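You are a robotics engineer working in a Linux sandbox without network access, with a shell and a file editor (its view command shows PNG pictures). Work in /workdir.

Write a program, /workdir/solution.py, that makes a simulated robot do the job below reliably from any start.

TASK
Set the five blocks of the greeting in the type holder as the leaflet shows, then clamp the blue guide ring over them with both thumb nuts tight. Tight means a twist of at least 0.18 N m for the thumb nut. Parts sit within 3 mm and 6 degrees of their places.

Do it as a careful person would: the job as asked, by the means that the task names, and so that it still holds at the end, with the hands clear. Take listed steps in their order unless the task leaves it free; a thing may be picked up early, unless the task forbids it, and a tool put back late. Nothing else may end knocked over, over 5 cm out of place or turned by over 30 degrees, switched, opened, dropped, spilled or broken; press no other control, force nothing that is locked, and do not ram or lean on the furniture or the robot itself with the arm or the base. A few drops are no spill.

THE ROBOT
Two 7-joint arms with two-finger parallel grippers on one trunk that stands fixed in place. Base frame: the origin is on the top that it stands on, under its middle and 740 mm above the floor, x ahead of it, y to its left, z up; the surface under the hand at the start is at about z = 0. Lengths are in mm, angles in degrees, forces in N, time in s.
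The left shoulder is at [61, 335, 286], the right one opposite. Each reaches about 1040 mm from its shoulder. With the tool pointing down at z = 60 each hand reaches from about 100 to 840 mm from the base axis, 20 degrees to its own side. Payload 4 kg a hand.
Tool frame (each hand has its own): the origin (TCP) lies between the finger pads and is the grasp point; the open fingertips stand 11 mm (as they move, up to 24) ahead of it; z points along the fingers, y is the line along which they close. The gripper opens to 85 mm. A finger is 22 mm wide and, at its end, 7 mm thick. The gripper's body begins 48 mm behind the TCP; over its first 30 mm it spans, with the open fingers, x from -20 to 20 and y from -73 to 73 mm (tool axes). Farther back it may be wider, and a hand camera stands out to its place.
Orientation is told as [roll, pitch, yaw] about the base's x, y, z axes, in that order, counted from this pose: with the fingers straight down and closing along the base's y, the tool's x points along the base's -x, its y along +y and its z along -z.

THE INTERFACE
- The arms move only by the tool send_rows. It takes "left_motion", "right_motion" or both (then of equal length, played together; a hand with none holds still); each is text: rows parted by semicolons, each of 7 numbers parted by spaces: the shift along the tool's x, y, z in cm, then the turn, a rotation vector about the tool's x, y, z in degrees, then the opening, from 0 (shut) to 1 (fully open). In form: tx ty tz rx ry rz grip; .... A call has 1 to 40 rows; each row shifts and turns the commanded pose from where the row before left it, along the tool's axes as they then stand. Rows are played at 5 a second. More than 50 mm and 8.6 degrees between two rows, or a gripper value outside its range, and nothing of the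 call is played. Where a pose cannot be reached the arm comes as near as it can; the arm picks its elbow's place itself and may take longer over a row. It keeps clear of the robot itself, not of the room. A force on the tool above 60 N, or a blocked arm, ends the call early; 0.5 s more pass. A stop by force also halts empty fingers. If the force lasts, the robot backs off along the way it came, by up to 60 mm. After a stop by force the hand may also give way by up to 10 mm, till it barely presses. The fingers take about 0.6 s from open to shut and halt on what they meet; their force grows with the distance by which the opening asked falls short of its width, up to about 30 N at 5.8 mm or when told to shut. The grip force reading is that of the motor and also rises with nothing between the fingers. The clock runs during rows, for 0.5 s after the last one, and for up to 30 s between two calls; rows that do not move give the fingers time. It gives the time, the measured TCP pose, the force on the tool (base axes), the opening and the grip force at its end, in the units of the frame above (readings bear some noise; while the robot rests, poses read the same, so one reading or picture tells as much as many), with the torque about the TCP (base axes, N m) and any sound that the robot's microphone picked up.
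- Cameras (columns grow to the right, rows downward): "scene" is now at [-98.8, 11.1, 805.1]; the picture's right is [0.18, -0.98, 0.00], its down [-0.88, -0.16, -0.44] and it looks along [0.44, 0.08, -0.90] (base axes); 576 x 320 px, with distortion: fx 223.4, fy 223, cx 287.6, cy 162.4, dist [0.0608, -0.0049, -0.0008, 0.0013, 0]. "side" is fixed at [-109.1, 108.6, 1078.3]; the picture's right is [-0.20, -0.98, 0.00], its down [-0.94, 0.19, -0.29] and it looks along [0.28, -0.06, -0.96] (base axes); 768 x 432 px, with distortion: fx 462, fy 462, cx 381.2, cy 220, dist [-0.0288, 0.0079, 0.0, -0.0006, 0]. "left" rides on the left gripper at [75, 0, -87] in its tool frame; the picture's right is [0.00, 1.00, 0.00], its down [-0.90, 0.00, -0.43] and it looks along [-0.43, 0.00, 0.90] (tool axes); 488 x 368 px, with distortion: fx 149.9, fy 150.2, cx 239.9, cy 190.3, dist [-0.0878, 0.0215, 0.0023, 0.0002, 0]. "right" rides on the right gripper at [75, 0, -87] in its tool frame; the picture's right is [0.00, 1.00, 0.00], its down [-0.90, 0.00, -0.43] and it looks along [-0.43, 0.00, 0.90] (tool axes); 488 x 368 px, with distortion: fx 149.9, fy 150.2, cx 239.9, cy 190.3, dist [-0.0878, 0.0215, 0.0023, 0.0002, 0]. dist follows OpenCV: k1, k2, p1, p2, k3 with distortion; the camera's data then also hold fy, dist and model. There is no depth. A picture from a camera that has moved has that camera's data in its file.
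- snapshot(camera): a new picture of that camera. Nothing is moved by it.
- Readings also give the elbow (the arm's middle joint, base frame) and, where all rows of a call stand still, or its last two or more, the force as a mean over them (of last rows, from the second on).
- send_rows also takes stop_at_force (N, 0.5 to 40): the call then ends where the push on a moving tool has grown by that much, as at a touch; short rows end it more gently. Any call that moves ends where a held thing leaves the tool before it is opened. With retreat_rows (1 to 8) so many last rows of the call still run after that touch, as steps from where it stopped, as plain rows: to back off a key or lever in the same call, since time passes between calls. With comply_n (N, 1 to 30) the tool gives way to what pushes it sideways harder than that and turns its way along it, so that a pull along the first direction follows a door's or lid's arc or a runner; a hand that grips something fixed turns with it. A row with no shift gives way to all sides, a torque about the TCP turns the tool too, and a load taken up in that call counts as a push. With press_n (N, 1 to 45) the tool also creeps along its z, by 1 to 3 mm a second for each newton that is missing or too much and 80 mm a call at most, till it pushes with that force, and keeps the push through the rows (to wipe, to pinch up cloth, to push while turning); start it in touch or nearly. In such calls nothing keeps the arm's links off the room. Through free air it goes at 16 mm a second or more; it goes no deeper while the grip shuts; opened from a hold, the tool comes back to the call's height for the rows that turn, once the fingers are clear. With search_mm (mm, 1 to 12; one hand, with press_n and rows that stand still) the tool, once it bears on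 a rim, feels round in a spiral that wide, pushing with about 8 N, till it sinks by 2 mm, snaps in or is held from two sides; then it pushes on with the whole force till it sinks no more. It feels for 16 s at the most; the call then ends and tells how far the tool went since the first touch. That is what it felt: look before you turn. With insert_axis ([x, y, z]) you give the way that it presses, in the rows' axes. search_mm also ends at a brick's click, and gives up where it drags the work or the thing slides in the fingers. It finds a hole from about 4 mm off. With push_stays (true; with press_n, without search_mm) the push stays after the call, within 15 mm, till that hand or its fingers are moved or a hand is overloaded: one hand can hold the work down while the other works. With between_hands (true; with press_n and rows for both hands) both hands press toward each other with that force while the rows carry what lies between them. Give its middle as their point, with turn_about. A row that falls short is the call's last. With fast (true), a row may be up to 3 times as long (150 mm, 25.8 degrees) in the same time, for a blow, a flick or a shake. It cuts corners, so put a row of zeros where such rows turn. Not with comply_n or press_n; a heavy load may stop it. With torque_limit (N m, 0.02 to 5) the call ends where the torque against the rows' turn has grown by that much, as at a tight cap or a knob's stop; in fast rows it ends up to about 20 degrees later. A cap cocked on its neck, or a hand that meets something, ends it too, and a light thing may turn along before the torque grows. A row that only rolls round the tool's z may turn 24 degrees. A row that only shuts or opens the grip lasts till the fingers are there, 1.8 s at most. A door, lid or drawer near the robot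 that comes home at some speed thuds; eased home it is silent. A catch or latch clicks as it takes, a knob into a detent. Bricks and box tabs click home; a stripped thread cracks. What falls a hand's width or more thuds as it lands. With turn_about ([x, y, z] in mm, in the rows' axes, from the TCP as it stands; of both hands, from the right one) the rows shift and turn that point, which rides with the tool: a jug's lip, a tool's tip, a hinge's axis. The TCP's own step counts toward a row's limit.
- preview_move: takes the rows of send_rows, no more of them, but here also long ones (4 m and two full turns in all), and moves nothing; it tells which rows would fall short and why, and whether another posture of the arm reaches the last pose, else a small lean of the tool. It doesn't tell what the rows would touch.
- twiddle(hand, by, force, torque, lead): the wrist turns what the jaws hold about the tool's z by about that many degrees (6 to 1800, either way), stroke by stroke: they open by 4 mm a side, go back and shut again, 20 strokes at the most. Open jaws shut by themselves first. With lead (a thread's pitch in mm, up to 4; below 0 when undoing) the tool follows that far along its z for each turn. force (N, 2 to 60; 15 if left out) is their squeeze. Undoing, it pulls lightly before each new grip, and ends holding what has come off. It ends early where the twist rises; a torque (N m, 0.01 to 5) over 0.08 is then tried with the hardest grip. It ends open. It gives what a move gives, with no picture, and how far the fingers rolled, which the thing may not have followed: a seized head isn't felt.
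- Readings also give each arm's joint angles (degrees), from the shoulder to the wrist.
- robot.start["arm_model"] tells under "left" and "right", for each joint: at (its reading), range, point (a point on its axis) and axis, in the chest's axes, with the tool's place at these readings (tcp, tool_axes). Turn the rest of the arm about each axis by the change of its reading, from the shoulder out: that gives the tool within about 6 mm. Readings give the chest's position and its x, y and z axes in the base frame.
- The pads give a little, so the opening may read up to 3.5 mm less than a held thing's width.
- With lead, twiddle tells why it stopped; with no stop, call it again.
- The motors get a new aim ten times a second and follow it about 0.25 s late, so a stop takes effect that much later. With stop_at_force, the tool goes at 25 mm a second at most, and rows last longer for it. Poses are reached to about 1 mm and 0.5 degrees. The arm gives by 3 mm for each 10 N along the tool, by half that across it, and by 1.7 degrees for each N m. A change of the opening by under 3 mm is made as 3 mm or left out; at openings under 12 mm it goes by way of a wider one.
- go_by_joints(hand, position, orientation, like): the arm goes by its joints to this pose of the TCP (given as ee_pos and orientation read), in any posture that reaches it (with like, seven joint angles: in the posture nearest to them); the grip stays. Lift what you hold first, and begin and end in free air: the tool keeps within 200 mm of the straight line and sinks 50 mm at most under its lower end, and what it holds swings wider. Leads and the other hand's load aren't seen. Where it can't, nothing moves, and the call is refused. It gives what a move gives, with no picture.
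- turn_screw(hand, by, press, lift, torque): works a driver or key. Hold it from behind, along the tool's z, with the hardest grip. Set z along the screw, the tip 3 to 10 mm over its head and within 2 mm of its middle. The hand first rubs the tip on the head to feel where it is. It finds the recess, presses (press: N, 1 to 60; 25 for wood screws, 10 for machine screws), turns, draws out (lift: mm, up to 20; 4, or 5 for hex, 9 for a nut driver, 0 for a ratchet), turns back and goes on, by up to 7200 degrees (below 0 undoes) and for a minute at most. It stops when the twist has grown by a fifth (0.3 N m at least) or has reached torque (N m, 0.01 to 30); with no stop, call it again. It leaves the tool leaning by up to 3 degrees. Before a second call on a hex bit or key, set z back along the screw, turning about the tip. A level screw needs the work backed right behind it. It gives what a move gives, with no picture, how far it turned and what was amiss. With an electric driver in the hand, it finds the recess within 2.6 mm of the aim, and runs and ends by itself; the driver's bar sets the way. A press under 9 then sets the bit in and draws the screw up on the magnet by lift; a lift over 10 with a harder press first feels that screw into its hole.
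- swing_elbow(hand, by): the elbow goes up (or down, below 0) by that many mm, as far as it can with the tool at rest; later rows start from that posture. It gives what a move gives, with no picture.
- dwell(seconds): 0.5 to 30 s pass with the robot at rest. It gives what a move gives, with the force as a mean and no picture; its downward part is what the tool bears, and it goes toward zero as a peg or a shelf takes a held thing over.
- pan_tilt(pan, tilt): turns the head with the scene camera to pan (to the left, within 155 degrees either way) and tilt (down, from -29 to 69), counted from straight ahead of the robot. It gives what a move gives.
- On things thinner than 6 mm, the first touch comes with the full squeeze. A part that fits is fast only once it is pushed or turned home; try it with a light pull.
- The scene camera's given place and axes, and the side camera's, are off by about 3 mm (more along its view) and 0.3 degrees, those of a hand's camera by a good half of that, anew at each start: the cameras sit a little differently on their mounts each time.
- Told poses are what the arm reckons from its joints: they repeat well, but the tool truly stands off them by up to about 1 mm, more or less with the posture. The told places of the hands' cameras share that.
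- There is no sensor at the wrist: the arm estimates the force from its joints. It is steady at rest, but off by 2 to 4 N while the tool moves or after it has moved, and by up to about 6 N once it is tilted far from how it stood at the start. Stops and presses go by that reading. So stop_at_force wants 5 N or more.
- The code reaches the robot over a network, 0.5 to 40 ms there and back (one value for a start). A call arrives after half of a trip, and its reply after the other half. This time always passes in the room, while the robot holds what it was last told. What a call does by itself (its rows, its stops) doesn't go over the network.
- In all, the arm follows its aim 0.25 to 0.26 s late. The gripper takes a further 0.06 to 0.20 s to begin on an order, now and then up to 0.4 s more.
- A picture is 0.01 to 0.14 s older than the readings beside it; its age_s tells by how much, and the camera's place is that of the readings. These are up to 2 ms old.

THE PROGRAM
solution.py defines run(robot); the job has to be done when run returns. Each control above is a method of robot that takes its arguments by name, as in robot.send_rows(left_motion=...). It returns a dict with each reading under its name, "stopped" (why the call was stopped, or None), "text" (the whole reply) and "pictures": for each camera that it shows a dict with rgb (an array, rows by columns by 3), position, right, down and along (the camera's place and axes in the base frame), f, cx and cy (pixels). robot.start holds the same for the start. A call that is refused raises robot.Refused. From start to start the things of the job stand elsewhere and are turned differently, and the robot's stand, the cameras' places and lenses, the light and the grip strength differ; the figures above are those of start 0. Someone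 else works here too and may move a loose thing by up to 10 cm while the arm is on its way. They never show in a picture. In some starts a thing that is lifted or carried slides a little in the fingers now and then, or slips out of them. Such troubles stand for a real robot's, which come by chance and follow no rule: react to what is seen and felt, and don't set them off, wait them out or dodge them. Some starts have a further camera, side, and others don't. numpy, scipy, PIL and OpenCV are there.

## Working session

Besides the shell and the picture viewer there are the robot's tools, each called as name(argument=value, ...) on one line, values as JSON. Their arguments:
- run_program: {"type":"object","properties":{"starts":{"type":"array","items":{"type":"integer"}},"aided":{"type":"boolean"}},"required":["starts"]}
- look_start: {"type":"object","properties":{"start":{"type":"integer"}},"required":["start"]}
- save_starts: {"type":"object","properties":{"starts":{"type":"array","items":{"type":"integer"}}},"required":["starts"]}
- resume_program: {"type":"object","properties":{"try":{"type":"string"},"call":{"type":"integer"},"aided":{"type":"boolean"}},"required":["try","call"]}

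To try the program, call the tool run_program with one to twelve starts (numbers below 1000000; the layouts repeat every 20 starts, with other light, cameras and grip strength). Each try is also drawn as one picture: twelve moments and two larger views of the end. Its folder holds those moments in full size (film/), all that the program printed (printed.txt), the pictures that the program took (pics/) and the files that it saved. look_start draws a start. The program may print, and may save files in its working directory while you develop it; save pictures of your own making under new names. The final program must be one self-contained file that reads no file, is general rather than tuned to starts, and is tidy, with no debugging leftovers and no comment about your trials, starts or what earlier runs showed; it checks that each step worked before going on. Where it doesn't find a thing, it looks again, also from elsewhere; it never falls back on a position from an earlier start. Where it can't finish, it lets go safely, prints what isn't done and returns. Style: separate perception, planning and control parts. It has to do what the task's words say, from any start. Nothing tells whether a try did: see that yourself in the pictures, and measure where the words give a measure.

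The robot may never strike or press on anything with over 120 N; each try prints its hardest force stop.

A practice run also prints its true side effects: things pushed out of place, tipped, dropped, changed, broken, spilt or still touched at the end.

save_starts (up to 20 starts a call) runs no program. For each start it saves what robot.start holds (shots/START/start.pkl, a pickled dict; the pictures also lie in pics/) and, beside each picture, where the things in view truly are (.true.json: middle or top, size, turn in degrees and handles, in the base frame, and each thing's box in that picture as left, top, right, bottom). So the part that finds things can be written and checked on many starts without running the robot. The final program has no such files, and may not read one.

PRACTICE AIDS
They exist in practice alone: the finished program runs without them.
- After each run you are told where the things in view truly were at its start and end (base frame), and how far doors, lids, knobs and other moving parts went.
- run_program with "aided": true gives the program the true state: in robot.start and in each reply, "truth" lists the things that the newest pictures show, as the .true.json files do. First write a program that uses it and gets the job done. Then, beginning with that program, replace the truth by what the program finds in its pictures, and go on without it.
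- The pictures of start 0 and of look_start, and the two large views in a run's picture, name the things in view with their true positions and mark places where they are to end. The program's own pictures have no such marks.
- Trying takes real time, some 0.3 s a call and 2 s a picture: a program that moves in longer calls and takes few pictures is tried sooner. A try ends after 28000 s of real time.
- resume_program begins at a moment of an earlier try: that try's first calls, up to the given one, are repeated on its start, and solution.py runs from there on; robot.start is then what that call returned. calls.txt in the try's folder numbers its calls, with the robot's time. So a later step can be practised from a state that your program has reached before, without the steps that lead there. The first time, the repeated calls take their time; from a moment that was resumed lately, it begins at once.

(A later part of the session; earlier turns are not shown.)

```bash
cd /workdir && grep "Trying\|checkpoint\| move \|twiddle\|pressed\|found \|SOUND" runs/022_start21/printed.txt | cut -c1-200 | awk '!(/checkpoint/ && last==$3){print} /checkpoint/{last=$3}' | head -150
```

```text
== checkpoint 31 ['a'] real 153
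   [31] move a left True False 0 from [359.01 447.44  11.49] yaw 132.73 tilt 0.00 to [418.2  144.67  17.56] yaw 145.59 tilt 0.04 tool [359.01 447.43  36.38] yaw -47.27 tilt 180.00 14.0
== checkpoint 52 ['have'] real 249
== checkpoint 66 ['a'] real 303
   [79] found a [419.5  145.54  17.5 ] yaw -35.44 tilt 0.00 False True
   [82] move a left False True 0 from [419.5  145.54  17.5 ] yaw -35.44 tilt 0.00 to [360.   80.   11.5] yaw -30.00 tilt 0.00 tool [421.95 143.8   42.96] yaw -35.44 tilt 180.00 14.0
== checkpoint 96 ['a'] real 409
== checkpoint 103 ['a'] real 422
   [103] move a left True False 0 from [360.37  80.73  11.5 ] yaw 150.11 tilt 0.00 to [417.98 144.83  17.17] yaw 145.58 tilt 0.03 tool [360.37  80.73  36.39] yaw -29.89 tilt 180.00 14.0
== checkpoint 123 ['have'] real 465
== checkpoint 149 ['have'] real 520
   [149] move have left False False 0 from [282.84 278.64  11.52] yaw -104.21 tilt 0.04 to [460.  260.   11.5] yaw -90.00 tilt 0.00 tool [287.5  277.46  31.88] yaw -14.21 tilt 167.96 36.0
== checkpoint 164 ['have'] real 561
   [168] move have left True False 0 from [459.56 259.65  11.5 ] yaw -90.11 tilt 0.00 to [396.32 160.26  17.88] yaw 145.46 tilt 0.03 tool [459.56 259.65  36.39] yaw 89.89 tilt 180.00 14.0
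== checkpoint 194 ['heart'] real 628
== checkpoint 212 ['heart'] real 665
   [223] move heart left True False 0 from [379.32 294.27  11.51] yaw 140.87 tilt 0.00 to [431.87 169.34  17.32] yaw 145.51 tilt 0.02 tool [379.32 294.27  42.7 ] yaw -39.13 tilt 180.00 14.0
== checkpoint 245 ['day'] real 736
== checkpoint 261 ['day'] real 773
   [273] move day left True False 0 from [287.71 441.65  11.5 ] yaw 174.47 tilt 0.00 to [409.38 184.31  17.53] yaw 145.64 tilt 0.01 tool [287.71 441.65  42.69] yaw -5.53 tilt 180.00 14.0
== checkpoint 299 ['lovely'] real 869
== checkpoint 313 ['lovely'] real 903
   [313] move lovely left True False 0 from [259.15 137.35  11.51] yaw -178.50 tilt 0.00 to [410.93 166.16  17.73] yaw 145.58 tilt 0.01 tool [259.15 137.35  38.62] yaw -88.50 tilt 180.00 54.0
   [342] pressed -0.0
== checkpoint 343 ['ring'] real 978
== checkpoint 350 ['ring'] real 988
   [350] move ring left True False 0 from [163.01 -46.31  18.  ] yaw -159.90 tilt 0.00 to [410.96 166.03  31.01] yaw -34.35 tilt 0.01 tool [149.58  -9.59  35.9 ] yaw -159.90 tilt 180.00 11.2
Trying again: stopped in row 8 (left hand): the held thing left the tool; the commanded pose is now the measured one
== checkpoint 374 ['ring'] real 1054
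   [389] found ring [389.46 135.4   25.4 ] yaw 145.31 tilt 23.90 False True
   [389] move ring left False True 0 from [389.46 135.4   25.4 ] yaw 145.31 tilt 23.90 to [500. 300.   6.] yaw 150.00 tilt 0.00 tool [384.97  91.8   29.89] yaw -7.15 tilt 158.43 11.2
== checkpoint 404 ['ring'] real 1140
   [417] found ring [499.45 300.76   6.  ] yaw -41.42 tilt 0.00 False False
== checkpoint 423 ['ring'] real 1184
   [423] move ring left True False 0 from [499.45 300.76   6.  ] yaw -41.42 tilt 0.00 to [411.   166.22  30.99] yaw -34.36 tilt 0.01 tool [473.58 271.44  25.5 ] yaw -41.42 tilt 180.00 11.2
== checkpoint 445 ['nut'] real 1241
== checkpoint 453 ['a'] real 1259
   [466] found ring [411.29 166.04  32.47] yaw -34.51 tilt 6.04 False True
   [466] found lovely [409.94 165.63  22.  ] yaw 130.32 tilt 90.00 False True
   [466] found day [427.38 173.77  28.06] yaw -36.48 tilt 30.33 False True
   [479] found ring [411.25 165.96  32.46] yaw -34.55 tilt 6.15 False True
   [479] found lovely [410.31 166.01  22.  ] yaw -53.23 tilt 90.00 False True
   [479] found heart [429.51 172.03  26.97] yaw 135.62 tilt 41.60 False True
   [492] found ring [411.34 165.96  32.62] yaw -34.41 tilt 6.14 False True
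   [492] found lovely [409.54 165.06  22.  ] yaw -48.39 tilt 90.00 False True
   [492] found day [426.57 173.56  29.75] yaw -59.71 tilt 136.74 False True
   [505] found ring [411.34 166.06  32.2 ] yaw 145.42 tilt 6.18 False True
   [505] found lovely [410.26 166.3   22.  ] yaw -54.24 tilt 90.00 False True
   [505] found have [425.5  173.95  31.91] yaw 138.78 tilt 33.30 False True
   [505] found nut [388.09 162.68  20.17] yaw 38.26 tilt 90.00 False True
   [518] found ring [411.27 165.81  32.65] yaw 145.59 tilt 6.09 False True
   [518] found lovely [409.85 165.34  22.  ] yaw -49.36 tilt 90.00 False True
   [518] found have [424.8  174.82  31.23] yaw -33.83 tilt 38.04 False True
   [531] found ring [411.28 166.15  32.38] yaw -34.47 tilt 6.19 False True
   [531] found lovely [411.39 168.27  24.76] yaw -56.51 tilt 101.89 False True
   [531] found a [390.51 164.55  21.5 ] yaw 113.87 tilt 90.00 False True
   [531] found heart [431.5  171.21  27.58] yaw 134.74 tilt 136.35 False True
   [544] found ring [411.36 165.99  32.42] yaw 145.50 tilt 6.24 False True
   [544] found lovely [413.26 168.95  22.  ] yaw 163.04 tilt 90.00 False True
   [544] found have [410.91 149.59  24.  ] yaw -23.10 tilt 162.60 False True
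   [544] found nut [408.46 191.26  22.  ] yaw -47.81 tilt 90.00 False True
   [557] found ring [411.42 166.11  32.65] yaw 145.55 tilt 6.37 False True
   [557] found lovely [412.45 168.41  22.  ] yaw -8.73 tilt 90.00 False True
   [557] found heart [417.48 147.02  21.04] yaw 155.02 tilt 30.53 False True
   [557] found a [409.58 187.57  24.  ] yaw 164.43 tilt 90.00 False True
   [570] found ring [411.34 165.97  32.44] yaw 145.57 tilt 6.28 False True
   [570] found lovely [411.23 168.46  22.  ] yaw 174.71 tilt 90.00 False True
   [570] found heart [415.94 147.91  21.18] yaw 157.13 tilt 30.52 False True
   [570] found a [407.74 186.72  24.  ] yaw 178.25 tilt 90.00 False True
   [583] found ring [411.37 165.96  32.36] yaw -34.50 tilt 6.00 False True
   [583] found lovely [408.99 161.83  20.25] yaw -35.31 tilt 90.00 False True
   [583] found have [423.34 176.18  24.86] yaw -38.66 tilt 180.00 False True
   [596] found ring [411.34 165.99  32.5 ] yaw -34.40 tilt 6.19 False True
   [596] found lovely [408.95 162.28  20.25] yaw -37.95 tilt 90.00 False True
   [596] found have [421.28 175.61  29.67] yaw -31.68 tilt 133.70 False True
   [609] found ring [411.35 166.21  32.49] yaw -34.42 tilt 6.16 False True
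   [609] found lovely [410.8  167.68  25.16] yaw 126.51 tilt 103.42 False True
   [609] found a [430.99 171.99  26.32] yaw -67.36 tilt 118.02 False True
   [609] found nut [388.22 164.    19.95] yaw 48.83 tilt 90.00 False True
   [622] found ring [411.29 165.98  32.44] yaw 145.57 tilt 6.10 False True
   [622] found lovely [409.64 165.29  22.  ] yaw 132.61 tilt 90.00 False True
   [622] found have [424.79 175.17  30.18] yaw 151.16 tilt 39.27 False True
   [635] found ring [411.37 166.02  32.37] yaw -34.55 tilt 6.20 False True
   [635] found lovely [409.74 165.14  22.  ] yaw -50.16 tilt 90.00 False True
   [635] found have [425.12 174.12  29.75] yaw 137.92 tilt 28.32 False True
   [648] found ring [411.4  165.97  32.5 ] yaw 145.58 tilt 6.09 False True
   [648] found lovely [412.53 167.6   22.  ] yaw 166.21 tilt 90.00 False True
   [648] found heart [415.96 146.96  17.5 ] yaw -27.80 tilt 180.00 False True
   [648] found a [409.16 187.28  24.  ] yaw 158.92 tilt 90.00 False True
   [661] found ring [411.37 166.06  32.6 ] yaw 145.48 tilt 6.16 False True
   [661] found lovely [409.82 165.46  22.  ] yaw -50.32 tilt 90.00 False True
   [661] found day [427.68 172.64  26.42] yaw -44.94 tilt 32.33 False True
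   [674] found ring [411.31 166.04  32.3 ] yaw 145.60 tilt 6.37 False True
   [674] found lovely [410.95 168.51  22.  ] yaw 175.36 tilt 90.00 False True
   [674] found heart [416.03 147.62  21.08] yaw -17.68 tilt 33.16 False True
   [674] found nut [406.2  190.65  22.  ] yaw -135.93 tilt 90.00 False True
   [687] found ring [411.46 166.13  32.57] yaw 145.47 tilt 6.19 False True
   [687] found lovely [410.41 166.19  22.  ] yaw -52.31 tilt 90.00 False True
   [687] found have [424.74 174.53  32.57] yaw -37.04 tilt 36.29 False True
   [687] found nut [388.32 162.94  19.95] yaw 123.39 tilt 90.00 False True
   [700] found ring [411.43 166.03  32.5 ] yaw -34.44 tilt 6.22 False True
   [700] found lovely [410.99 168.46  22.  ] yaw 174.44 tilt 90.00 False True
   [700] found heart [416.22 148.08  22.05] yaw -21.15 tilt 33.00 False True
   [700] found a [407.1  187.27  24.  ] yaw 172.67 tilt 90.00 False True
   [713] found ring [411.27 165.96  32.33] yaw 145.47 tilt 6.18 False True
   [713] found lovely [409.64 165.09  22.  ] yaw -49.57 tilt 90.00 False True
   [713] found have [424.69 174.31  30.12] yaw 138.22 tilt 29.13 False True
   [713] found a [403.71 166.83  36.  ] yaw -133.25 tilt 90.00 False True
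   [726] found ring [411.41 165.86  32.5 ] yaw -34.37 tilt 6.14 False True
   [726] found lovely [411.07 168.17  22.  ] yaw 173.93 tilt 90.00 False True
   [726] found heart [415.69 147.36  21.51] yaw 159.98 tilt 33.39 False True
   [726] found nut [406.34 190.52  21.53] yaw -42.64 tilt 90.00 False True
   [739] found ring [411.35 166.03  32.6 ] yaw -34.45 tilt 6.17 False True
   [739] found lovely [411.46 167.63  22.  ] yaw 168.92 tilt 90.00 False True
   [739] found heart [416.52 147.13  20.91] yaw 161.91 tilt 32.66 False True
   [739] found a [409.32 187.8   24.  ] yaw 154.26 tilt 90.00 False True
   [752] found ring [411.37 165.98  32.49] yaw 145.57 tilt 6.10 False True
   [752] found lovely [411.24 166.77  22.  ] yaw -54.93 tilt 90.00 False True
   [752] found have [423.25 169.22  37.64] yaw 3.31 tilt 111.03 False True
   [752] found a [390.68 163.78  22.5 ] yaw 143.03 tilt 90.00 False True
   [765] found ring [411.43 166.11  32.46] yaw 145.44 tilt 6.04 False True
   [765] found lovely [408.92 163.34  20.25] yaw -32.71 tilt 90.00 False True
   [765] found have [423.14 176.61  24.86] yaw 144.06 tilt 180.00 False True
   [778] found ring [411.41 166.02  32.45] yaw 145.59 tilt 6.32 False True
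   [778] found lovely [412.36 168.55  22.  ] yaw 170.93 tilt 90.00 False True
   [778] found day [414.99 147.89  21.82] yaw -18.00 tilt 22.87 False True
   [778] found nut [407.13 190.72  21.82] yaw -162.08 tilt 75.26 False True
   [791] found ring [411.43 166.05  32.58] yaw -34.50 tilt 6.18 False True
   [791] found lovely [410.31 165.57  22.  ] yaw -52.48 tilt 90.00 False True
   [791] found have [423.86 174.48  32.39] yaw -40.84 tilt 34.51 False True
   [791] found nut [388.46 162.51  19.95] yaw 124.53 tilt 90.00 False True
   [804] found ring [411.22 165.96  32.37] yaw -34.44 tilt 6.24 False True
   [804] found lovely [410.9 168.5  22. ] yaw 173.71 tilt 90.00 False True
   [804] found heart [415.68 148.01  21.3 ] yaw -21.54 tilt 32.33 False True
   [804] found a [407.13 187.22  24.  ] yaw 178.40 tilt 90.00 False True
   [817] found ring [411.34 166.08  32.28] yaw -34.49 tilt 6.13 False True
   [817] found lovely [410.85 166.28  22.  ] yaw -52.93 tilt 90.00 False True
   [817] found have [423.82 174.97  33.07] yaw 139.17 tilt 39.78 False True
   [817] found nut [388.66 162.1   20.59] yaw 129.26 tilt 90.00 False True
   [830] found ring [411.38 166.    32.44] yaw -34.44 tilt 6.18 False True
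   [830] found lovely [411.03 168.33  22.  ] yaw 174.67 tilt 90.00 False True
   [830] found heart [416.08 147.8   21.12] yaw 161.66 tilt 34.24 False True
   [830] found a [407.24 187.29  24.  ] yaw 167.31 tilt 90.00 False True
   [843] found ring [411.34 165.95  32.22] yaw 145.52 tilt 6.02 False True
   [843] found lovely [410.17 165.16  22.  ] yaw -49.87 tilt 90.00 False True
   [843] found have [425.09 174.86  29.94] yaw -40.63 tilt 30.34 False True
   [862] found ring [411.36 165.93  32.54] yaw -34.44 tilt 6.02 False True
   [862] found lovely [409.   162.86  20.25] yaw -38.29 tilt 90.00 False True
   [862] found have [421.42 175.29  29.86] yaw 147.26 tilt 134.20 False True
   [875] found ring [411.4  166.11  32.73] yaw -34.38 tilt 6.38 False True
```

```bash
cd /workdir; ls; wc -l src/*; ls runs | tail -5
```

```text
__pycache__
backup
build.sh
dev
pics
runs
shots
solution.py
src
start0
   215 src/a_base.py
   345 src/b_view.py
   300 src/c_block.py
   151 src/d_scene.py
   194 src/d_stray.py
   367 src/e_world.py
   237 src/f_plan.py
   312 src/g_grasp.py
   196 src/m_arm.py
   185 src/n_cell.py
   311 src/o_skills.py
   209 src/z_job.py
  3022 total
022_start23
022_start24
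022_start25
022_start29
022_start6
```

```bash
cd /workdir; cat src/z_job*
```

```text
# ======================================================================================
# The job
# ======================================================================================

PATIENCE = 24               # steps in a row that may go by without one more part in its seat


class Job:
    """Takes one step after another, each chosen by what is known at the time."""

    def __init__(self, robot):
        self.cell = Cell(robot)
        self.troubles = (Setback, robot.Refused)
        self.main = None            # the side of the arm that fills the holder
        self.checked = True         # whether the holder has been looked into since a hand was last busy with a part

    @property
    def world(self):
        return self.cell.world

    @property
    def to_do(self):
        return self.world.to_do if self.world else PARTS

    def run(self):
        try:
            self.work()
            outcome = "Done: the greeting is set, and the ring is clamped with both nuts tight."
        except GiveUp as reason:
            outcome = f"Not done: {', '.join(self.to_do)} ({reason})."
        finally:
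            self.wind_up()
        print(outcome)

    def work(self):
        fewest, idle = len(PARTS), 0
        while idle < PATIENCE:
            checkpoint(self)  #dbg
            try:
                self.recover()
                if self.checked and not self.to_do:
                    return
                self.step()
            except self.troubles as trouble:
                print("Trying again:", trouble)
            idle += 1
            if len(self.to_do) < fewest:
                fewest, idle, self.world.shunned = len(self.to_do), 0, []
        raise GiveUp("too many setbacks")

    def step(self):
        if self.main is None:
            return self.prepare()
        self.cell.search()
        self.world.free_covered_seats()
        strays = [thing for thing in self.world.things if thing.astray]
        if strays:
            return self.clear(max(strays, key=lambda thing: thing.pose(np.vstack(hulls(thing.kind)))[:, 2].max() + (thing.kind == "lovely")))
        if not self.checked:
            return self.check_holder()
        if not is_workable(self.main, self.world.holder.pose, self.world):
            return self.shift_holder()
        if self.cell.arms[self.main].mount is None:
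            return self.cell.calibrate(self.cell.use(self.main))
        return self.deliver(self.to_do[0])

    def prepare(self):
        """Find all the things, and choose the arm that fills the holder and the way round that the greeting stands."""
        if self.world is None:
            self.cell.find_room()
        self.cell.overview()
        self.cell.search()
        holder = self.world.holder
        options = [(side, holder.pose @ Pose.level((0, 0, 0), yaw)) for side in ARM_AXIS for yaw in (0, 180)]
        self.main, holder.pose = min(options, key=lambda option: burden(*option, self.world))
        report(self.world)  #dbg

    def check_holder(self):
        """See that all that has been put into the holder sits right. Under a tight nut nothing can move."""
        if len(self.to_do) < len(PARTS) and not self.world.is_clamped:
            views = list(itertools.islice(self.cell.views_round(self.world.holder.pose.p, self.main), 2))
            if self.world.holder.view not in views:
                raise Setback("the holder could not be looked into")
            self.world.check_placed(views)
        self.checked = not self.world.fallen

    def shift_holder(self):
        move = holder_slide(self.main, self.main, self.world) or holder_slide(other(self.main), self.main, self.world)
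        if move is None:
            raise GiveUp("the holder stands where no hand can fill it")
        arm = self.cell.use(move.side)
        if self.approach(arm, move):
            self.checked = False
            slide_holder(self.cell, arm, move)

    def clear(self, stray):
        move = clearing_move(self.main, stray, self.world)
        if move is None:
            stray.doubt()
            self.world.shunned = []
            raise Setback(f"no hand can take the {stray.kind} as it lies")
        self.carry_out(move)

    def deliver(self, kind):
        moves = list(filter(None, (next_move(self.main, thing, self.world) for thing in self.world.all(kind))))
        if moves:
            self.carry_out(max(moves, key=lambda move: move.final))
        else:
            self.world.one(kind).astray = True

    def approach(self, arm, move):
        """Bring the open hand over a thing and look. Gives the thing if it still lies as planned."""
        thing, grasp, planned = move.thing, move.grasp, move.thing.pose
        arm.grip(grasp.opening)
        if not self.cell.travel(arm, [hover(arm, planned @ grasp.tool, grasp.opening)]):
            self.world.shunned.append(planned @ grasp.tool)
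            raise Setback(f"no way to the {thing.kind}")
        if thing.astray:
            return thing
        view = self.cell.look(arm)
        if thing in self.world.things and thing.view is not view:
            view = self.cell.inspect(planned.p, arm.side)
        for found in self.world.all(thing.kind):
            turned = 0.0 if thing.kind == "nut" else wrap(found.pose.yaw - planned.yaw)
            if view and found.view is view and apart(found.pose.p, planned.p) < 8 and abs(turned) < 8:
                ignored = [found] + [t for t in self.world.things if t.placed and thing.kind == "holder"]
                return found if can_lower(arm.side, found.pose @ grasp.tool, grasp.opening, solids(self.world, ignored, 1.5)) else None
        if thing.view is not view:
            thing.view = None
        return None

    def carry_out(self, move):
        note("move", move.thing.kind, move.side, move.final, move.thing.astray, move.grasp.turns_left, "from", ps(move.thing.pose), "to", ps(move.target), "tool", ps(move.thing.pose @ move.grasp.tool), move.grasp.width)  #dbg
        seat = self.world.holder.pose.inverse() @ move.target
        arm = self.cell.use(move.side)
        thing = self.approach(arm, move)
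        if thing is None:
            return
        self.pick_up(arm, thing, move)
        if not move.final:
            return set_down(self.cell, arm, [move.target])
        bring_to_holder(self.cell, arm, seat)
        self.seat(arm, thing.kind, self.world.holder.pose @ seat)

    def pick_up(self, arm, thing, move):
        if move.final or thing.astray:
            self.checked = False
        try:
            take(arm, thing, move.grasp)
        except Setback:
            self.world.shunned.append(thing.pose @ move.grasp.tool)
            thing.doubt()
            raise
        self.world.forget([thing])
        for stray in self.world.things:
            if stray.astray:
                stray.doubt()
        if move.final:
            arm.load.hold = measure_load(arm, arm.snapshot(), 3.0) or arm.load.hold
        lift_clear(arm)
        check_grip(arm)

    def seat(self, arm, kind, target):
        """Put the held part into its seat. The last block is pressed home."""
        thing = Thing(kind, target, placed=True)
        if kind == "nut":
            screw_on(arm, target)
        elif kind == "ring":
            seat_ring(arm, target)
        elif kind == "lovely":
            seat_last_block(self.cell, arm, Slot(arm, self.world.holder.pose))
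        else:
            alone = not any(self.world.one(name, placed=True) for name, (_, y) in SLOTS.items() if y == SLOTS[kind][1])
            seat_outer_block(arm, Slot(arm, self.world.holder.pose), alone)
        self.world.things.append(thing)
        if kind == "lovely" and feel_top(arm, target(UP * BLOCK_HEIGHT / 2)) > 2.5:
            thing.doubt()

    def recover(self):
        """Bring the hands up clear and empty. What has slipped out of one is looked for where it fell."""
        for arm in self.cell.arms.values():
            if arm.load and arm.load.kind == "holder":
                self.world.move_holder(level_at(release(arm), 0.0), None)
            if arm.load:
                arm.grip(0.0)
                if arm.opening < 4.0:
                    self.world.things.append(Thing(arm.load.kind, level_at(arm.pose @ arm.load.hold, 8.0), astray=True))
                    arm.load, self.checked = None, False
            lift_clear(arm)
            if arm.load:
                set_down(self.cell, arm)

    def wind_up(self):
        """End with the hands empty and out of the way. With no better place, a load is let go on what is under it."""
        for in_place in (False, False, True) if self.world else ():
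            try:
                for arm in self.cell.arms.values():
                    if arm.load and in_place:
                        arm.lower(lowest_point(arm.aim, arm.opening, arm.load_points) + 3.0, 50.0)
                        release(arm)
                self.recover()
                self.cell.park_both()
                return
            except self.troubles as trouble:
                print("While clearing up:", trouble)


def run(robot):
    Job(robot).run()
```

```bash
cd /workdir; cat src/o_skills* src/n_cell*
```

```text
# ======================================================================================
# Control: taking things and setting them down
# ======================================================================================

RING_IN_HAND = np.array([3.0, 3.0, 3.0, 3.0, 3.0, 3.0])


def lift_clear(arm):
    rise = hover(arm, arm.aim, arm.opening).p - arm.aim.p
    if rise[2] > 0.5:
        slow = arm.aim.shifted(rise * min(10.0 / rise[2], 1.0))
        arm.follow(arm.steps(arm.aim, slow, 4.0) + arm.steps(slow, arm.aim.shifted(rise), 12.0))


def measure_load(arm, view, limit):
    """Where a picture shows the held thing in the hand; None unless that is within a limit of where it should be."""
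    kind, expected = arm.load.kind, view.tool @ arm.load.hold
    if kind == "ring":
        pose = fit_ring([view.blinded(0)], expected, RING_IN_HAND)
    else:
        likeness, shift = find_mark(view, kind, expected, 8.0)
        note("likeness", round(likeness, 2))  #dbg
        pose = expected @ Pose(shift) if likeness > 0.5 else None
    note("in hand", kind, pose and arm.load.hold.step_to(view.tool.inverse() @ pose).round(2))  #dbg
    return view.tool.inverse() @ pose if pose and slide(expected, pose) < limit else None


def check_hold(arm, view, ring_limit=2.2):
    """Gives the load's pose in the hand. A picture tells all of that for the ring, but little for a
    block or a nut: when they have slid, they have to be set down and taken anew."""
    hold = measure_load(arm, view, ring_limit if arm.load.kind == "ring" else 1.2)
    if hold is None:
        raise Setback(f"the {arm.load.kind} has slid in the fingers")
    return hold


def check_grip(arm):
    if arm.opening < arm.load.grasp.width - 3.0:
        raise Setback(f"the {arm.load.kind} has left the fingers")


def take(arm, thing, grasp):
    """From above a thing, go down and grip it."""
    tool = thing.pose @ grasp.tool
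    way = way_out(tool)
    arm.through(hover(arm, tool, grasp.opening))
    if arm.lower(arm.aim.p[2] - tool.p[2], 12.0 * thing.astray, way=way) and arm.pose.p[2] > tool.p[2] + 1.5:
        raise Setback(f"the fingers met something over the {thing.kind}")
    if abs(arm.pose.p[2] - tool.p[2]) > 0.6:
        arm.through(arm.aim.shifted(way * 4), arm.aim.shifted(way * 0.7 * (tool.p[2] - arm.pose.p[2])))
    arm.grip(0.0)
    note("grip", thing.kind, arm.opening, tool.step_to(arm.pose).round(1))  #dbg
    if not -2.5 < arm.opening - grasp.width < 1.2:
        arm.grip(grasp.opening)
        raise Setback(f"the grip on the {thing.kind} is not as wide as it should be")
    hold = grasp.tool.inverse()
    hold.p[::2] = arm.pose.inverse()(thing.pose.p)[::2]
    arm.load = Load(thing.kind, grasp, hold, thing.astray)


def release(arm):
    """Open the fingers and go up. Gives the pose in which the thing was let go."""
    pose = arm.pose @ arm.load.hold
    arm.grip(arm.load.grasp.release)
    arm.load = None
    lift_clear(arm)
    return pose


def set_down(cell, arm, planned=()):
    """Put the held thing on the table, in the first pose, planned or near by, that can be reached and is seen to be free."""
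    load, world = arm.load, cell.world
    near = planned[0].p if planned else arm.pose.p
    for target in itertools.islice(itertools.chain(planned, drop_off(arm.side, load.kind, load.grasp, near, world)), 24):
        tool = target @ load.hold.inverse()

        def has_room():
            return is_free(world, load.kind, target, solids(world), 4.0) and can_set_down(arm.side, target, load.grasp, solids(world))

        if has_room() and cell.travel(arm, [hover(arm, tool, arm.opening)]) and cell.look(arm) and has_room():
            arm.lower(arm.aim.p[2] - tool.p[2] + 3.0, 14.0)
            note("set down", load.kind, (arm.pose.p[2] - tool.p[2]).round(1))  #dbg
            pose = release(arm)
            world.things.append(Thing(load.kind, pose if load.astray else level_at(pose, target.p[2]), astray=load.astray))
            return
    raise Setback(f"no place to set the {load.kind} down")


def slide_holder(cell, arm, move):
    take(arm, move.thing, move.grasp)
    arm.through(move.target @ move.grasp.tool, step=4.0, angle=1.5)
    lag = arm.aim.step_to(arm.pose)
    arm.through(arm.aim.nudged(lag * [1, 1, 0, 0, 0, 1]))
    cell.world.move_holder(level_at(release(arm), 0.0), None)


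# ======================================================================================
# Control: putting things into their seats
# ======================================================================================

NUT_OPENING = 2 * NUT_RADIUS + 13
PUSH = 1.3                  # how far the hand is sent past a wall, to bring a block against it
PECKS = [radius * heading(angle) for radius, angles in ((0.0, [0]), (0.6, (0, 180, 90, 270)), (1.2, range(45, 405, 45)), (1.8, range(0, 360, 40)))
         for angle in angles]


def bring_to_holder(cell, arm, seat):
    """Carry the load over its seat, and measure it and the holder in one picture. The seat is in the holder's frame."""
    world, load = cell.world, arm.load
    for _ in range(4):
        before = world.holder.pose
        tool = before @ seat @ load.hold.inverse()
        ahead = tool.R[:, 0] * [-1, -1, 0]
        if not cell.travel(arm, (hover(arm, tool, arm.opening).shifted(ahead * by) for by in (35.0, 15.0, 0.0))):
            raise Setback("no way to the holder")
        view = cell.look(arm)
        check_grip(arm)
        hold, load.hold = load.hold, check_hold(arm, view, 15.0)
        if slide(hold, load.hold) > 2.2:
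            load.grasp = replace(load.grasp, tool=load.hold.inverse())
            continue
        if world.holder.view is not view:
            cell.inspect(world.holder.pose.p, arm.side)
        if world.holder.view is None:
            break
        if apart(before.p, world.holder.pose.p) < 8 and abs(wrap(before.yaw - world.holder.pose.yaw)) < 5:
            if can_seat(arm.side, load.kind, world.holder.pose @ seat, load.grasp, round_holder(world)):
                return
            break
    raise Setback("the holder is not where it can be filled")


def line_up(arm, tool, tolerance):
    """Bring the hand exactly to a pose just above the holder, and see that its load has stayed put."""
    arm.settle(tool, tolerance)
    view = arm.snapshot()
    log_view(view)  #dbg
    check_hold(arm, view)


class Slot:
    """Tool poses that put the held block at a shift from its slot, with its foot at a height."""

    def __init__(self, arm, holder):
        self.arm, self.hold = arm, arm.load.hold
        self.origin = holder @ Pose((*SLOTS[arm.load.kind], BLOCK_HEIGHT / 2))

    def block(self, x, y, height):
        return self.origin @ Pose((x, y, height))

    def __call__(self, x, y, height):
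        return self.block(x, y, height) @ self.hold.inverse()

    @property
    def place(self):
        """The held block's shift, and the height of its foot."""
        return self.origin.inverse()((self.arm.pose @ self.hold).p)

    def shift(self, x, y, z=0.0):
        return self.arm.aim.shifted(self.origin.R @ [x, y, z])

    def lower_to(self, height, slow=8.0, step=1.5):
        self.arm.lower(self.place[2] - height, slow, step=step)
        note("height", self.place.round(1))  #dbg
        return self.place[2]


def seat_outer_block(arm, slot, alone):
    """A block of the top or bottom row goes in with room to spare, and is then pushed into its corner.
    The second of a row comes ever nearer to its neighbour, till it gets past the pocket's rim."""
    out_x, out_y = np.sign(SLOTS[arm.load.kind])
    x, y = out_x * (-2.0 if alone else 1.5), -2.0 * out_y
    arm.through(slot(x, y, SAFE_HEIGHT))
    line_up(arm, slot(x, y, POCKET_FLOOR + BLOCK_HEIGHT + 3), 0.8)
    if not alone:
        if slot.lower_to(PLATE_TOP + 5, 0.0) > PLATE_TOP + 8:
            raise Setback("a block caught on its neighbour")
        for nearer in (0.2, -0.35, -0.9, -1.45):
            arm.settle(slot(out_x * nearer, y, PLATE_TOP + 2.5), 0.3)
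            if slot.lower_to(PLATE_TOP - 4, step=0.7) < PLATE_TOP - 2.5:
                break
        else:
            raise Setback("a block finds no room beside its neighbour")
    if slot.lower_to(POCKET_FLOOR - 2.5, 6.0) > POCKET_FLOOR + 3.5:
        raise Setback("a block caught on the pocket's rim")
    push = POCKET_PLAY + PUSH
    arm.through(slot.shift(0, 0, 1.0), slot.shift((out_x * push - x) * alone, out_y * push - y, 1.0), step=1.0)
    note("pushed", slot.place.round(1), arm.reply[arm.side + "_wrist_force"])  #dbg
    release(arm)


def seat_last_block(cell, arm, slot):
    """The middle row fills the gap: it is worked in edge first, and let go when it is in the pocket."""
    tops, spare = POCKET_FLOOR + BLOCK_HEIGHT, 3.0
    sign = wedge_sides(arm.side, slot.block(0, 0, POCKET_FLOOR), arm.load.grasp, round_holder(cell.world))[0]

    def tilted(y, height, share=1.0):
        return wedged(slot.block(0, sign * y, height), sign, share) @ slot.hold.inverse()

    arm.through(slot(0, 0, SAFE_HEIGHT), tilted(POCKET_PLAY - spare, tops + 12), angle=4.0)
    line_up(arm, tilted(POCKET_PLAY - spare, tops + 3), 0.6)
    start = arm.pose.p[2]
    felt = arm.lower(8.5)
    depth = start - arm.pose.p[2] - 3
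    note("wedge", felt, round(depth, 1))  #dbg
    if depth < 0.5:
        raise Setback("the last block finds no gap")
    offset = tilted(POCKET_PLAY - spare, tops - depth).step_to(arm.aim)
    height = tops - depth + (0.8 if felt else 3.0)
    arm.through(*(tilted(y, height).nudged(offset) for y in (POCKET_PLAY - spare, POCKET_PLAY + 1.0)), step=1.0)
    arm.follow([tilted(POCKET_PLAY + 1.0, height, share).nudged(offset) for share in np.linspace(0.9, 0, 10)])
    note("upright", slot.place.round(1), arm.reply[arm.side + "_wrist_force"])  #dbg
    if slot.lower_to(tops - 7) > tops - 5:
        raise Setback("the last block caught on its neighbours")
    above = slot.shift(0, -sign * (POCKET_PLAY + 1.0), PLATE_TOP + 1.5 - slot.place[2])
    for x in (0.0, 0.6, -0.6, 1.2, -1.2, 0.3, -0.3, 1.8, -1.8):
        start = above.shifted(slot.origin.R[:, 0] * x)
        arm.through(start.shifted(UP * 4), start, step=3.0)
        if slot.lower_to(PLATE_TOP - 2.2) < PLATE_TOP - 1.3:
            release(arm)
            return
    raise Setback("the last block caught on the pocket's rim")


def feel_top(arm, point):
    """Press with shut fingers on a face that should be at this point. Gives how much higher it is."""
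    yaw = arm.aim.yaw_and_lean()[0]
    arm.grip(0.0)
    start = max(point[2] + 13, SAFE_HEIGHT - 12)
    arm.through(Pose.tool((*point[:2], start + finger_reach(0.0)), yaw))
    arm.lower(start - point[2] + 2.5, 15.0, 8.0)
    excess = arm.pose.p[2] - finger_reach(0.0) - point[2]
    note("pressed", round(excess, 1))  #dbg
    lift_clear(arm)
    return excess


def peck(arm, tool, above, depth, needed):
    """Come down over a seat at one small shift after another, till the load goes on by `needed`. Tells whether it did."""
    arm.through(hover(arm, tool, arm.opening))
    line_up(arm, tool.shifted(UP * above), 0.35)
    centre = arm.aim
    for count, shift in enumerate(PECKS):
        if count:
            start = centre.shifted(tool.R @ shift * [1, 1, 0])
            arm.through(arm.aim.shifted(UP * (centre.p[2] + 3 - arm.aim.p[2])), start.shifted(UP * 3), start, step=4.0)
        arm.lower(depth, depth)
        note("peck", shift[:2].round(1), tool.step_to(arm.pose).round(1))  #dbg
        if centre.p[2] - arm.pose.p[2] > needed:
            return True
    return False


def seat_ring(arm, target):
    tool = target @ arm.load.hold.inverse()
    above = STUD_TOP - COLLAR_TOP + 2.5
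    if not peck(arm, tool, above, above + 2.0, 8.0):
        raise Setback("the ring does not go onto the studs")
    for shift in PECKS[1:10]:
        if arm.pose.p[2] - tool.p[2] < 2.2:
            release(arm)
            return
        arm.through(tool.shifted(UP * 7 + tool.R @ shift * [1, 1, 0]), step=3.0)
        arm.lower(9.0)
        note("wiggle", shift[:2].round(1), tool.step_to(arm.pose).round(1))  #dbg
    raise Setback("the ring does not go down over the blocks")


def turn_tight(arm, height):
    """Turn the nut in the fingers down till the twist has twice shown that it is tight. Tells whether it has.
    From the second go on, the hand is kept near a height at which it has a full hold of the seated nut."""
    tight = [arm.twiddle(1800) >= TIGHT_TWIST]
    while sum(tight) < 2 and len(tight) < 8:
        if abs(arm.pose.p[2] - height) > 3.0:
            arm.through(arm.aim.shifted(UP * (height - arm.aim.p[2])), step=2.0)
        torque = TEST_TWIST if any(tight) or len(tight) > 3 else FULL_TWIST
        tight.append(arm.twiddle(120 if tight[-1] else 1800, torque) >= TIGHT_TWIST)
    arm.grip(NUT_OPENING)
    lift_clear(arm)
    return any(tight)


def unscrew(arm, tool):
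    """Take the nut that lies at this tool pose off its stud. Tells whether it is in the fingers."""
    arm.grip(NUT_OPENING)
    arm.through(hover(arm, tool, NUT_OPENING), tool, step=5.0)
    for _ in range(6):
        arm.twiddle(-1800)
        if arm.opening < 2 * NUT_RADIUS + 1.2:
            arm.asked_opening = 0.0
            return True
    return False


def screw_on(arm, target):
    """Put the nut on its stud and turn it tight. It has to be felt right down on the ring, or it comes off again."""
    load, tool = arm.load, target @ arm.load.hold.inverse()
    above = STUD_TOP - COLLAR_TOP - RING_THICK + 2.5
    if not peck(arm, tool, above, above, 7.0):
        raise Setback("the nut does not go onto its stud")
    arm.load = None
    tight = turn_tight(arm, tool.p[2] + 2.0)
    excess = feel_top(arm, target(UP * NUT_HEIGHT / 2))
    if tight and abs(excess) < 2.5:
        return
    if not unscrew(arm, tool.shifted(UP * max(excess, 0.0))):
        raise GiveUp("a nut neither comes tight nor off again")
    arm.load = load
    raise Setback("the nut does not come tight")


# ======================================================================================
# Control: both arms and the cameras
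# ======================================================================================

def hover(arm, tool, opening):
    """The pose above this one at which the hand and its load pass over everything."""
    return raised(tool, opening, SAFE_HEIGHT, arm.load_points, UP if arm.load else way_out(tool))


class Cell:
    """Lets one arm work while the other is out of the way, and keeps the picture of the world fresh."""

    def __init__(self, robot):
        self.robot = robot
        self.arms = {side: Arm(robot, side) for side in ARM_AXIS}
        self.fixed_cameras = [name for name in robot.start["pictures"] if name not in ARM_AXIS]
        self.head = robot.start["head pan, tilt"]
        self.world = None
        self.last_side = None

    def fixed_views(self):
        return [View(self.robot.snapshot(camera=name)["pictures"][name]) for name in self.fixed_cameras]

    def head_views(self):
        """Pictures of the scene camera with the head turned to both sides."""
        for pan in (self.head[0] + 30, self.head[0] - 30):
            self.robot.pan_tilt(pan=float(pan), tilt=60.0)
            yield View(self.robot.snapshot(camera="scene")["pictures"]["scene"])
        self.robot.pan_tilt(pan=float(self.head[0]), tilt=float(min(self.head[1], 68.9)))

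    def find_room(self):
        views = [View(picture) for picture in self.robot.start["pictures"].values()]
        leaflet = find_leaflet(views) or find_leaflet(views + list(self.head_views()))
        if leaflet is None:
            raise GiveUp("the leaflet is not to be seen")
        self.world = World(leaflet)
        for view in views:
            self.world.observe_table(view)

    def obstacles(self, arm):
        return solids(self.world) + self.arms[other(arm.side)].solids()

    def travel(self, arm, goals):
        """Go to the first of the poses that there is a way to. The other arm moves aside if it hangs over it."""
        idle = self.arms[other(arm.side)]
        for goal in itertools.islice(goals, 6):
            claimed = arm_solids(arm.side, goal, Posture(arm.side, [goal]).elbows[0])
            if clearances(idle.side, [idle.aim], FULL_OPENING, claimed).min() < ARM_GAP:
                self.park(idle, claimed)
            if arm.travel(goal, self.obstacles(arm)):
                return True
        return False

    def park(self, arm, claimed=()):
        """Bring an arm up and out of the way; also out of the room that the other arm has claimed."""
        if claimed or not arm.parked:
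            poses = parking_poses(arm.side, arm.aim, arm.wrist, self.world, self.obstacles(arm), claimed)
            if any(arm.travel(pose, self.obstacles(arm)) for pose in itertools.islice(poses, 6)):
                arm.parked = True
                if arm.is_turned_over:
                    arm.straighten()

    def park_both(self):
        for side in sorted(ARM_AXIS, key=lambda side: side != self.last_side):
            self.park(self.arms[side])

    def use(self, side):
        self.park(self.arms[other(side)])
        if self.arms[side].is_turned_over and not self.arms[side].load:
            self.park(self.arms[side])
        self.last_side = side
        return self.arms[side]

    def look(self, arm):
        view = arm.snapshot()
        log_view(view)  #dbg
        if arm.load:
            view.hide([(view.tool @ arm.load.hold)(points) for points in hulls(arm.load.kind)])
        self.world.observe(view, arm.load and arm.load.kind)
        return view

    def overview(self, wide=False):
        self.park_both()
        for view in self.fixed_views() + (list(self.head_views()) if wide else []):
            self.world.observe(view)

    def inspect(self, point, side=None, wrist=None, aside=30.0):
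        """Take a close picture of a point. Gives the view, or None."""
        def unhandiness(name):
            distance = apart(point, ARM_AXIS[name])
            return not 170 < distance < 760, self.arms[name].mount is None, name != self.last_side, abs(distance - HANDY_RADIUS)

        for name in [side] if side else sorted(ARM_AXIS, key=unhandiness):
            arm = self.arms[name]
            poses = list(itertools.islice(viewpoints(name, arm.aim, arm.wrist, point, self.world, wrist, aside), 0, 40, 7))
            if not poses:
                continue
            if arm.load:
                poses = [hover(arm, pose, arm.opening) for pose in poses]
            elif arm.asked_opening < FULL_OPENING:
                arm.grip(FULL_OPENING)
            if self.travel(self.use(name), poses):
                return self.look(arm)
        return None

    def views_round(self, point, side=None, wrist=None):
        """Close pictures of a point: a steep one, and then one from each of three sides."""
        steep = self.inspect(point, side, wrist)
        if steep:
            yield steep
            arm = self.arms[self.last_side]
            wrists = (110, 0, -110) if arm.wrist > 0 else (-110, 0, 110)
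            yield from filter(None, (self.inspect(point, arm.side, turned, 85.0) for turned in wrists))

    def examine(self, point, views):
        views = list(views)
        if len(views) > 1:
            self.world.sort_out(views, point)

    def follow_hints(self, visits):
        """Look closely at the things that have only been seen from afar, the likeliest first. Yields after each."""
        world = self.world

        def hints():
            return [t for t in world.things if t.view is None and t.kind != "rest" and not t.placed and world.on_table(t.pose.p, -20.0)]

        def dullness(hint):
            here = self.arms[self.last_side].pose.p if self.last_side else world.leaflet.p
            interest = min(hint.sureness, 1.5) + 2.5 * hint.astray + {"holder": 5.0, "ring": 1.5}.get(hint.kind, 0.0)
            return hint.visits + apart(hint.pose.p, here) / 500 + apart(hint.pose.p, world.leaflet.p) // 600 - interest

        for _ in range(30):
            hint = min((t for t in hints() if t.visits < visits), key=dullness, default=None)
            if hint is None:
                return
            note("hint", hint.kind, hint.pose.p.round(), hint.visits, round(hint.sureness, 2), hint.astray)  #dbg
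            point = hint.pose.p
            views = self.views_round(point, wrist=(None, 100, -100, 0)[hint.visits % 4])
            hint.visits += 1
            steep = next(views, None)
            if steep and world.holder and world.holder.view is steep and self.arms[self.last_side].mount is None:
                self.calibrate(self.arms[self.last_side])
            if steep and hint in hints() and hint.kind != "holder" and (world.fallen or hint.visits > 2):
                self.examine(point, [steep, *views])
            yield

    def ways_to_look(self):
        """Looks from ever more places. Yields after each."""
        yield from self.follow_hints(1 if self.world.fallen else 2)
        self.overview()
        yield from self.follow_hints(3)
        if self.world.holder:
            self.examine(self.world.holder.pose.p, self.views_round(self.world.holder.pose.p))
            yield
        self.world.forget(self.world.fallen)
        self.overview(wide=True)
        yield from self.follow_hints(4)
        for depth, sign in ((90, 1), (260, -1), (430, 1)):
            for along in np.linspace(-380, 380, 5) * sign:
                point = self.world.leaflet((along, -depth, 0))
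                if self.world.on_table(point, 0.0) and self.inspect(point):
                    yield
                    yield from self.follow_hints(3)

    def search(self):
        """Look till the holder and all the parts are accounted for."""
        world = self.world
        if world.missing and all(world.missing for _ in self.ways_to_look()):
            raise GiveUp(f"not found: {', '.join(world.missing)}")
        world.forget([t for t in world.things if t.kind in PARTS and not t.placed and t.view is None])

    def calibrate(self, arm):
        """Learn how the camera sits on the hand from three views of the holder."""
        wrists = (100, 0, -100) if arm.wrist > 0 else (-100, 0, 100)
        views = list(filter(None, (self.inspect(self.world.holder.pose.p, arm.side, wrist) for wrist in wrists)))
        if len(views) > 1:
            mount, fit = fit_mount(views, holder_shape, level_at(self.world.holder.pose, 0.0))
            note("mount", mount, ps(fit.pose), round(fit.share, 2), fit.count)  #dbg
            if fit.share > 0.65 and np.abs(mount[:3]).max() < 7:
                arm.mount = mount
                self.world.move_holder(fit.pose, views[-1])
                return
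        raise Setback("the holder could not be measured")
```

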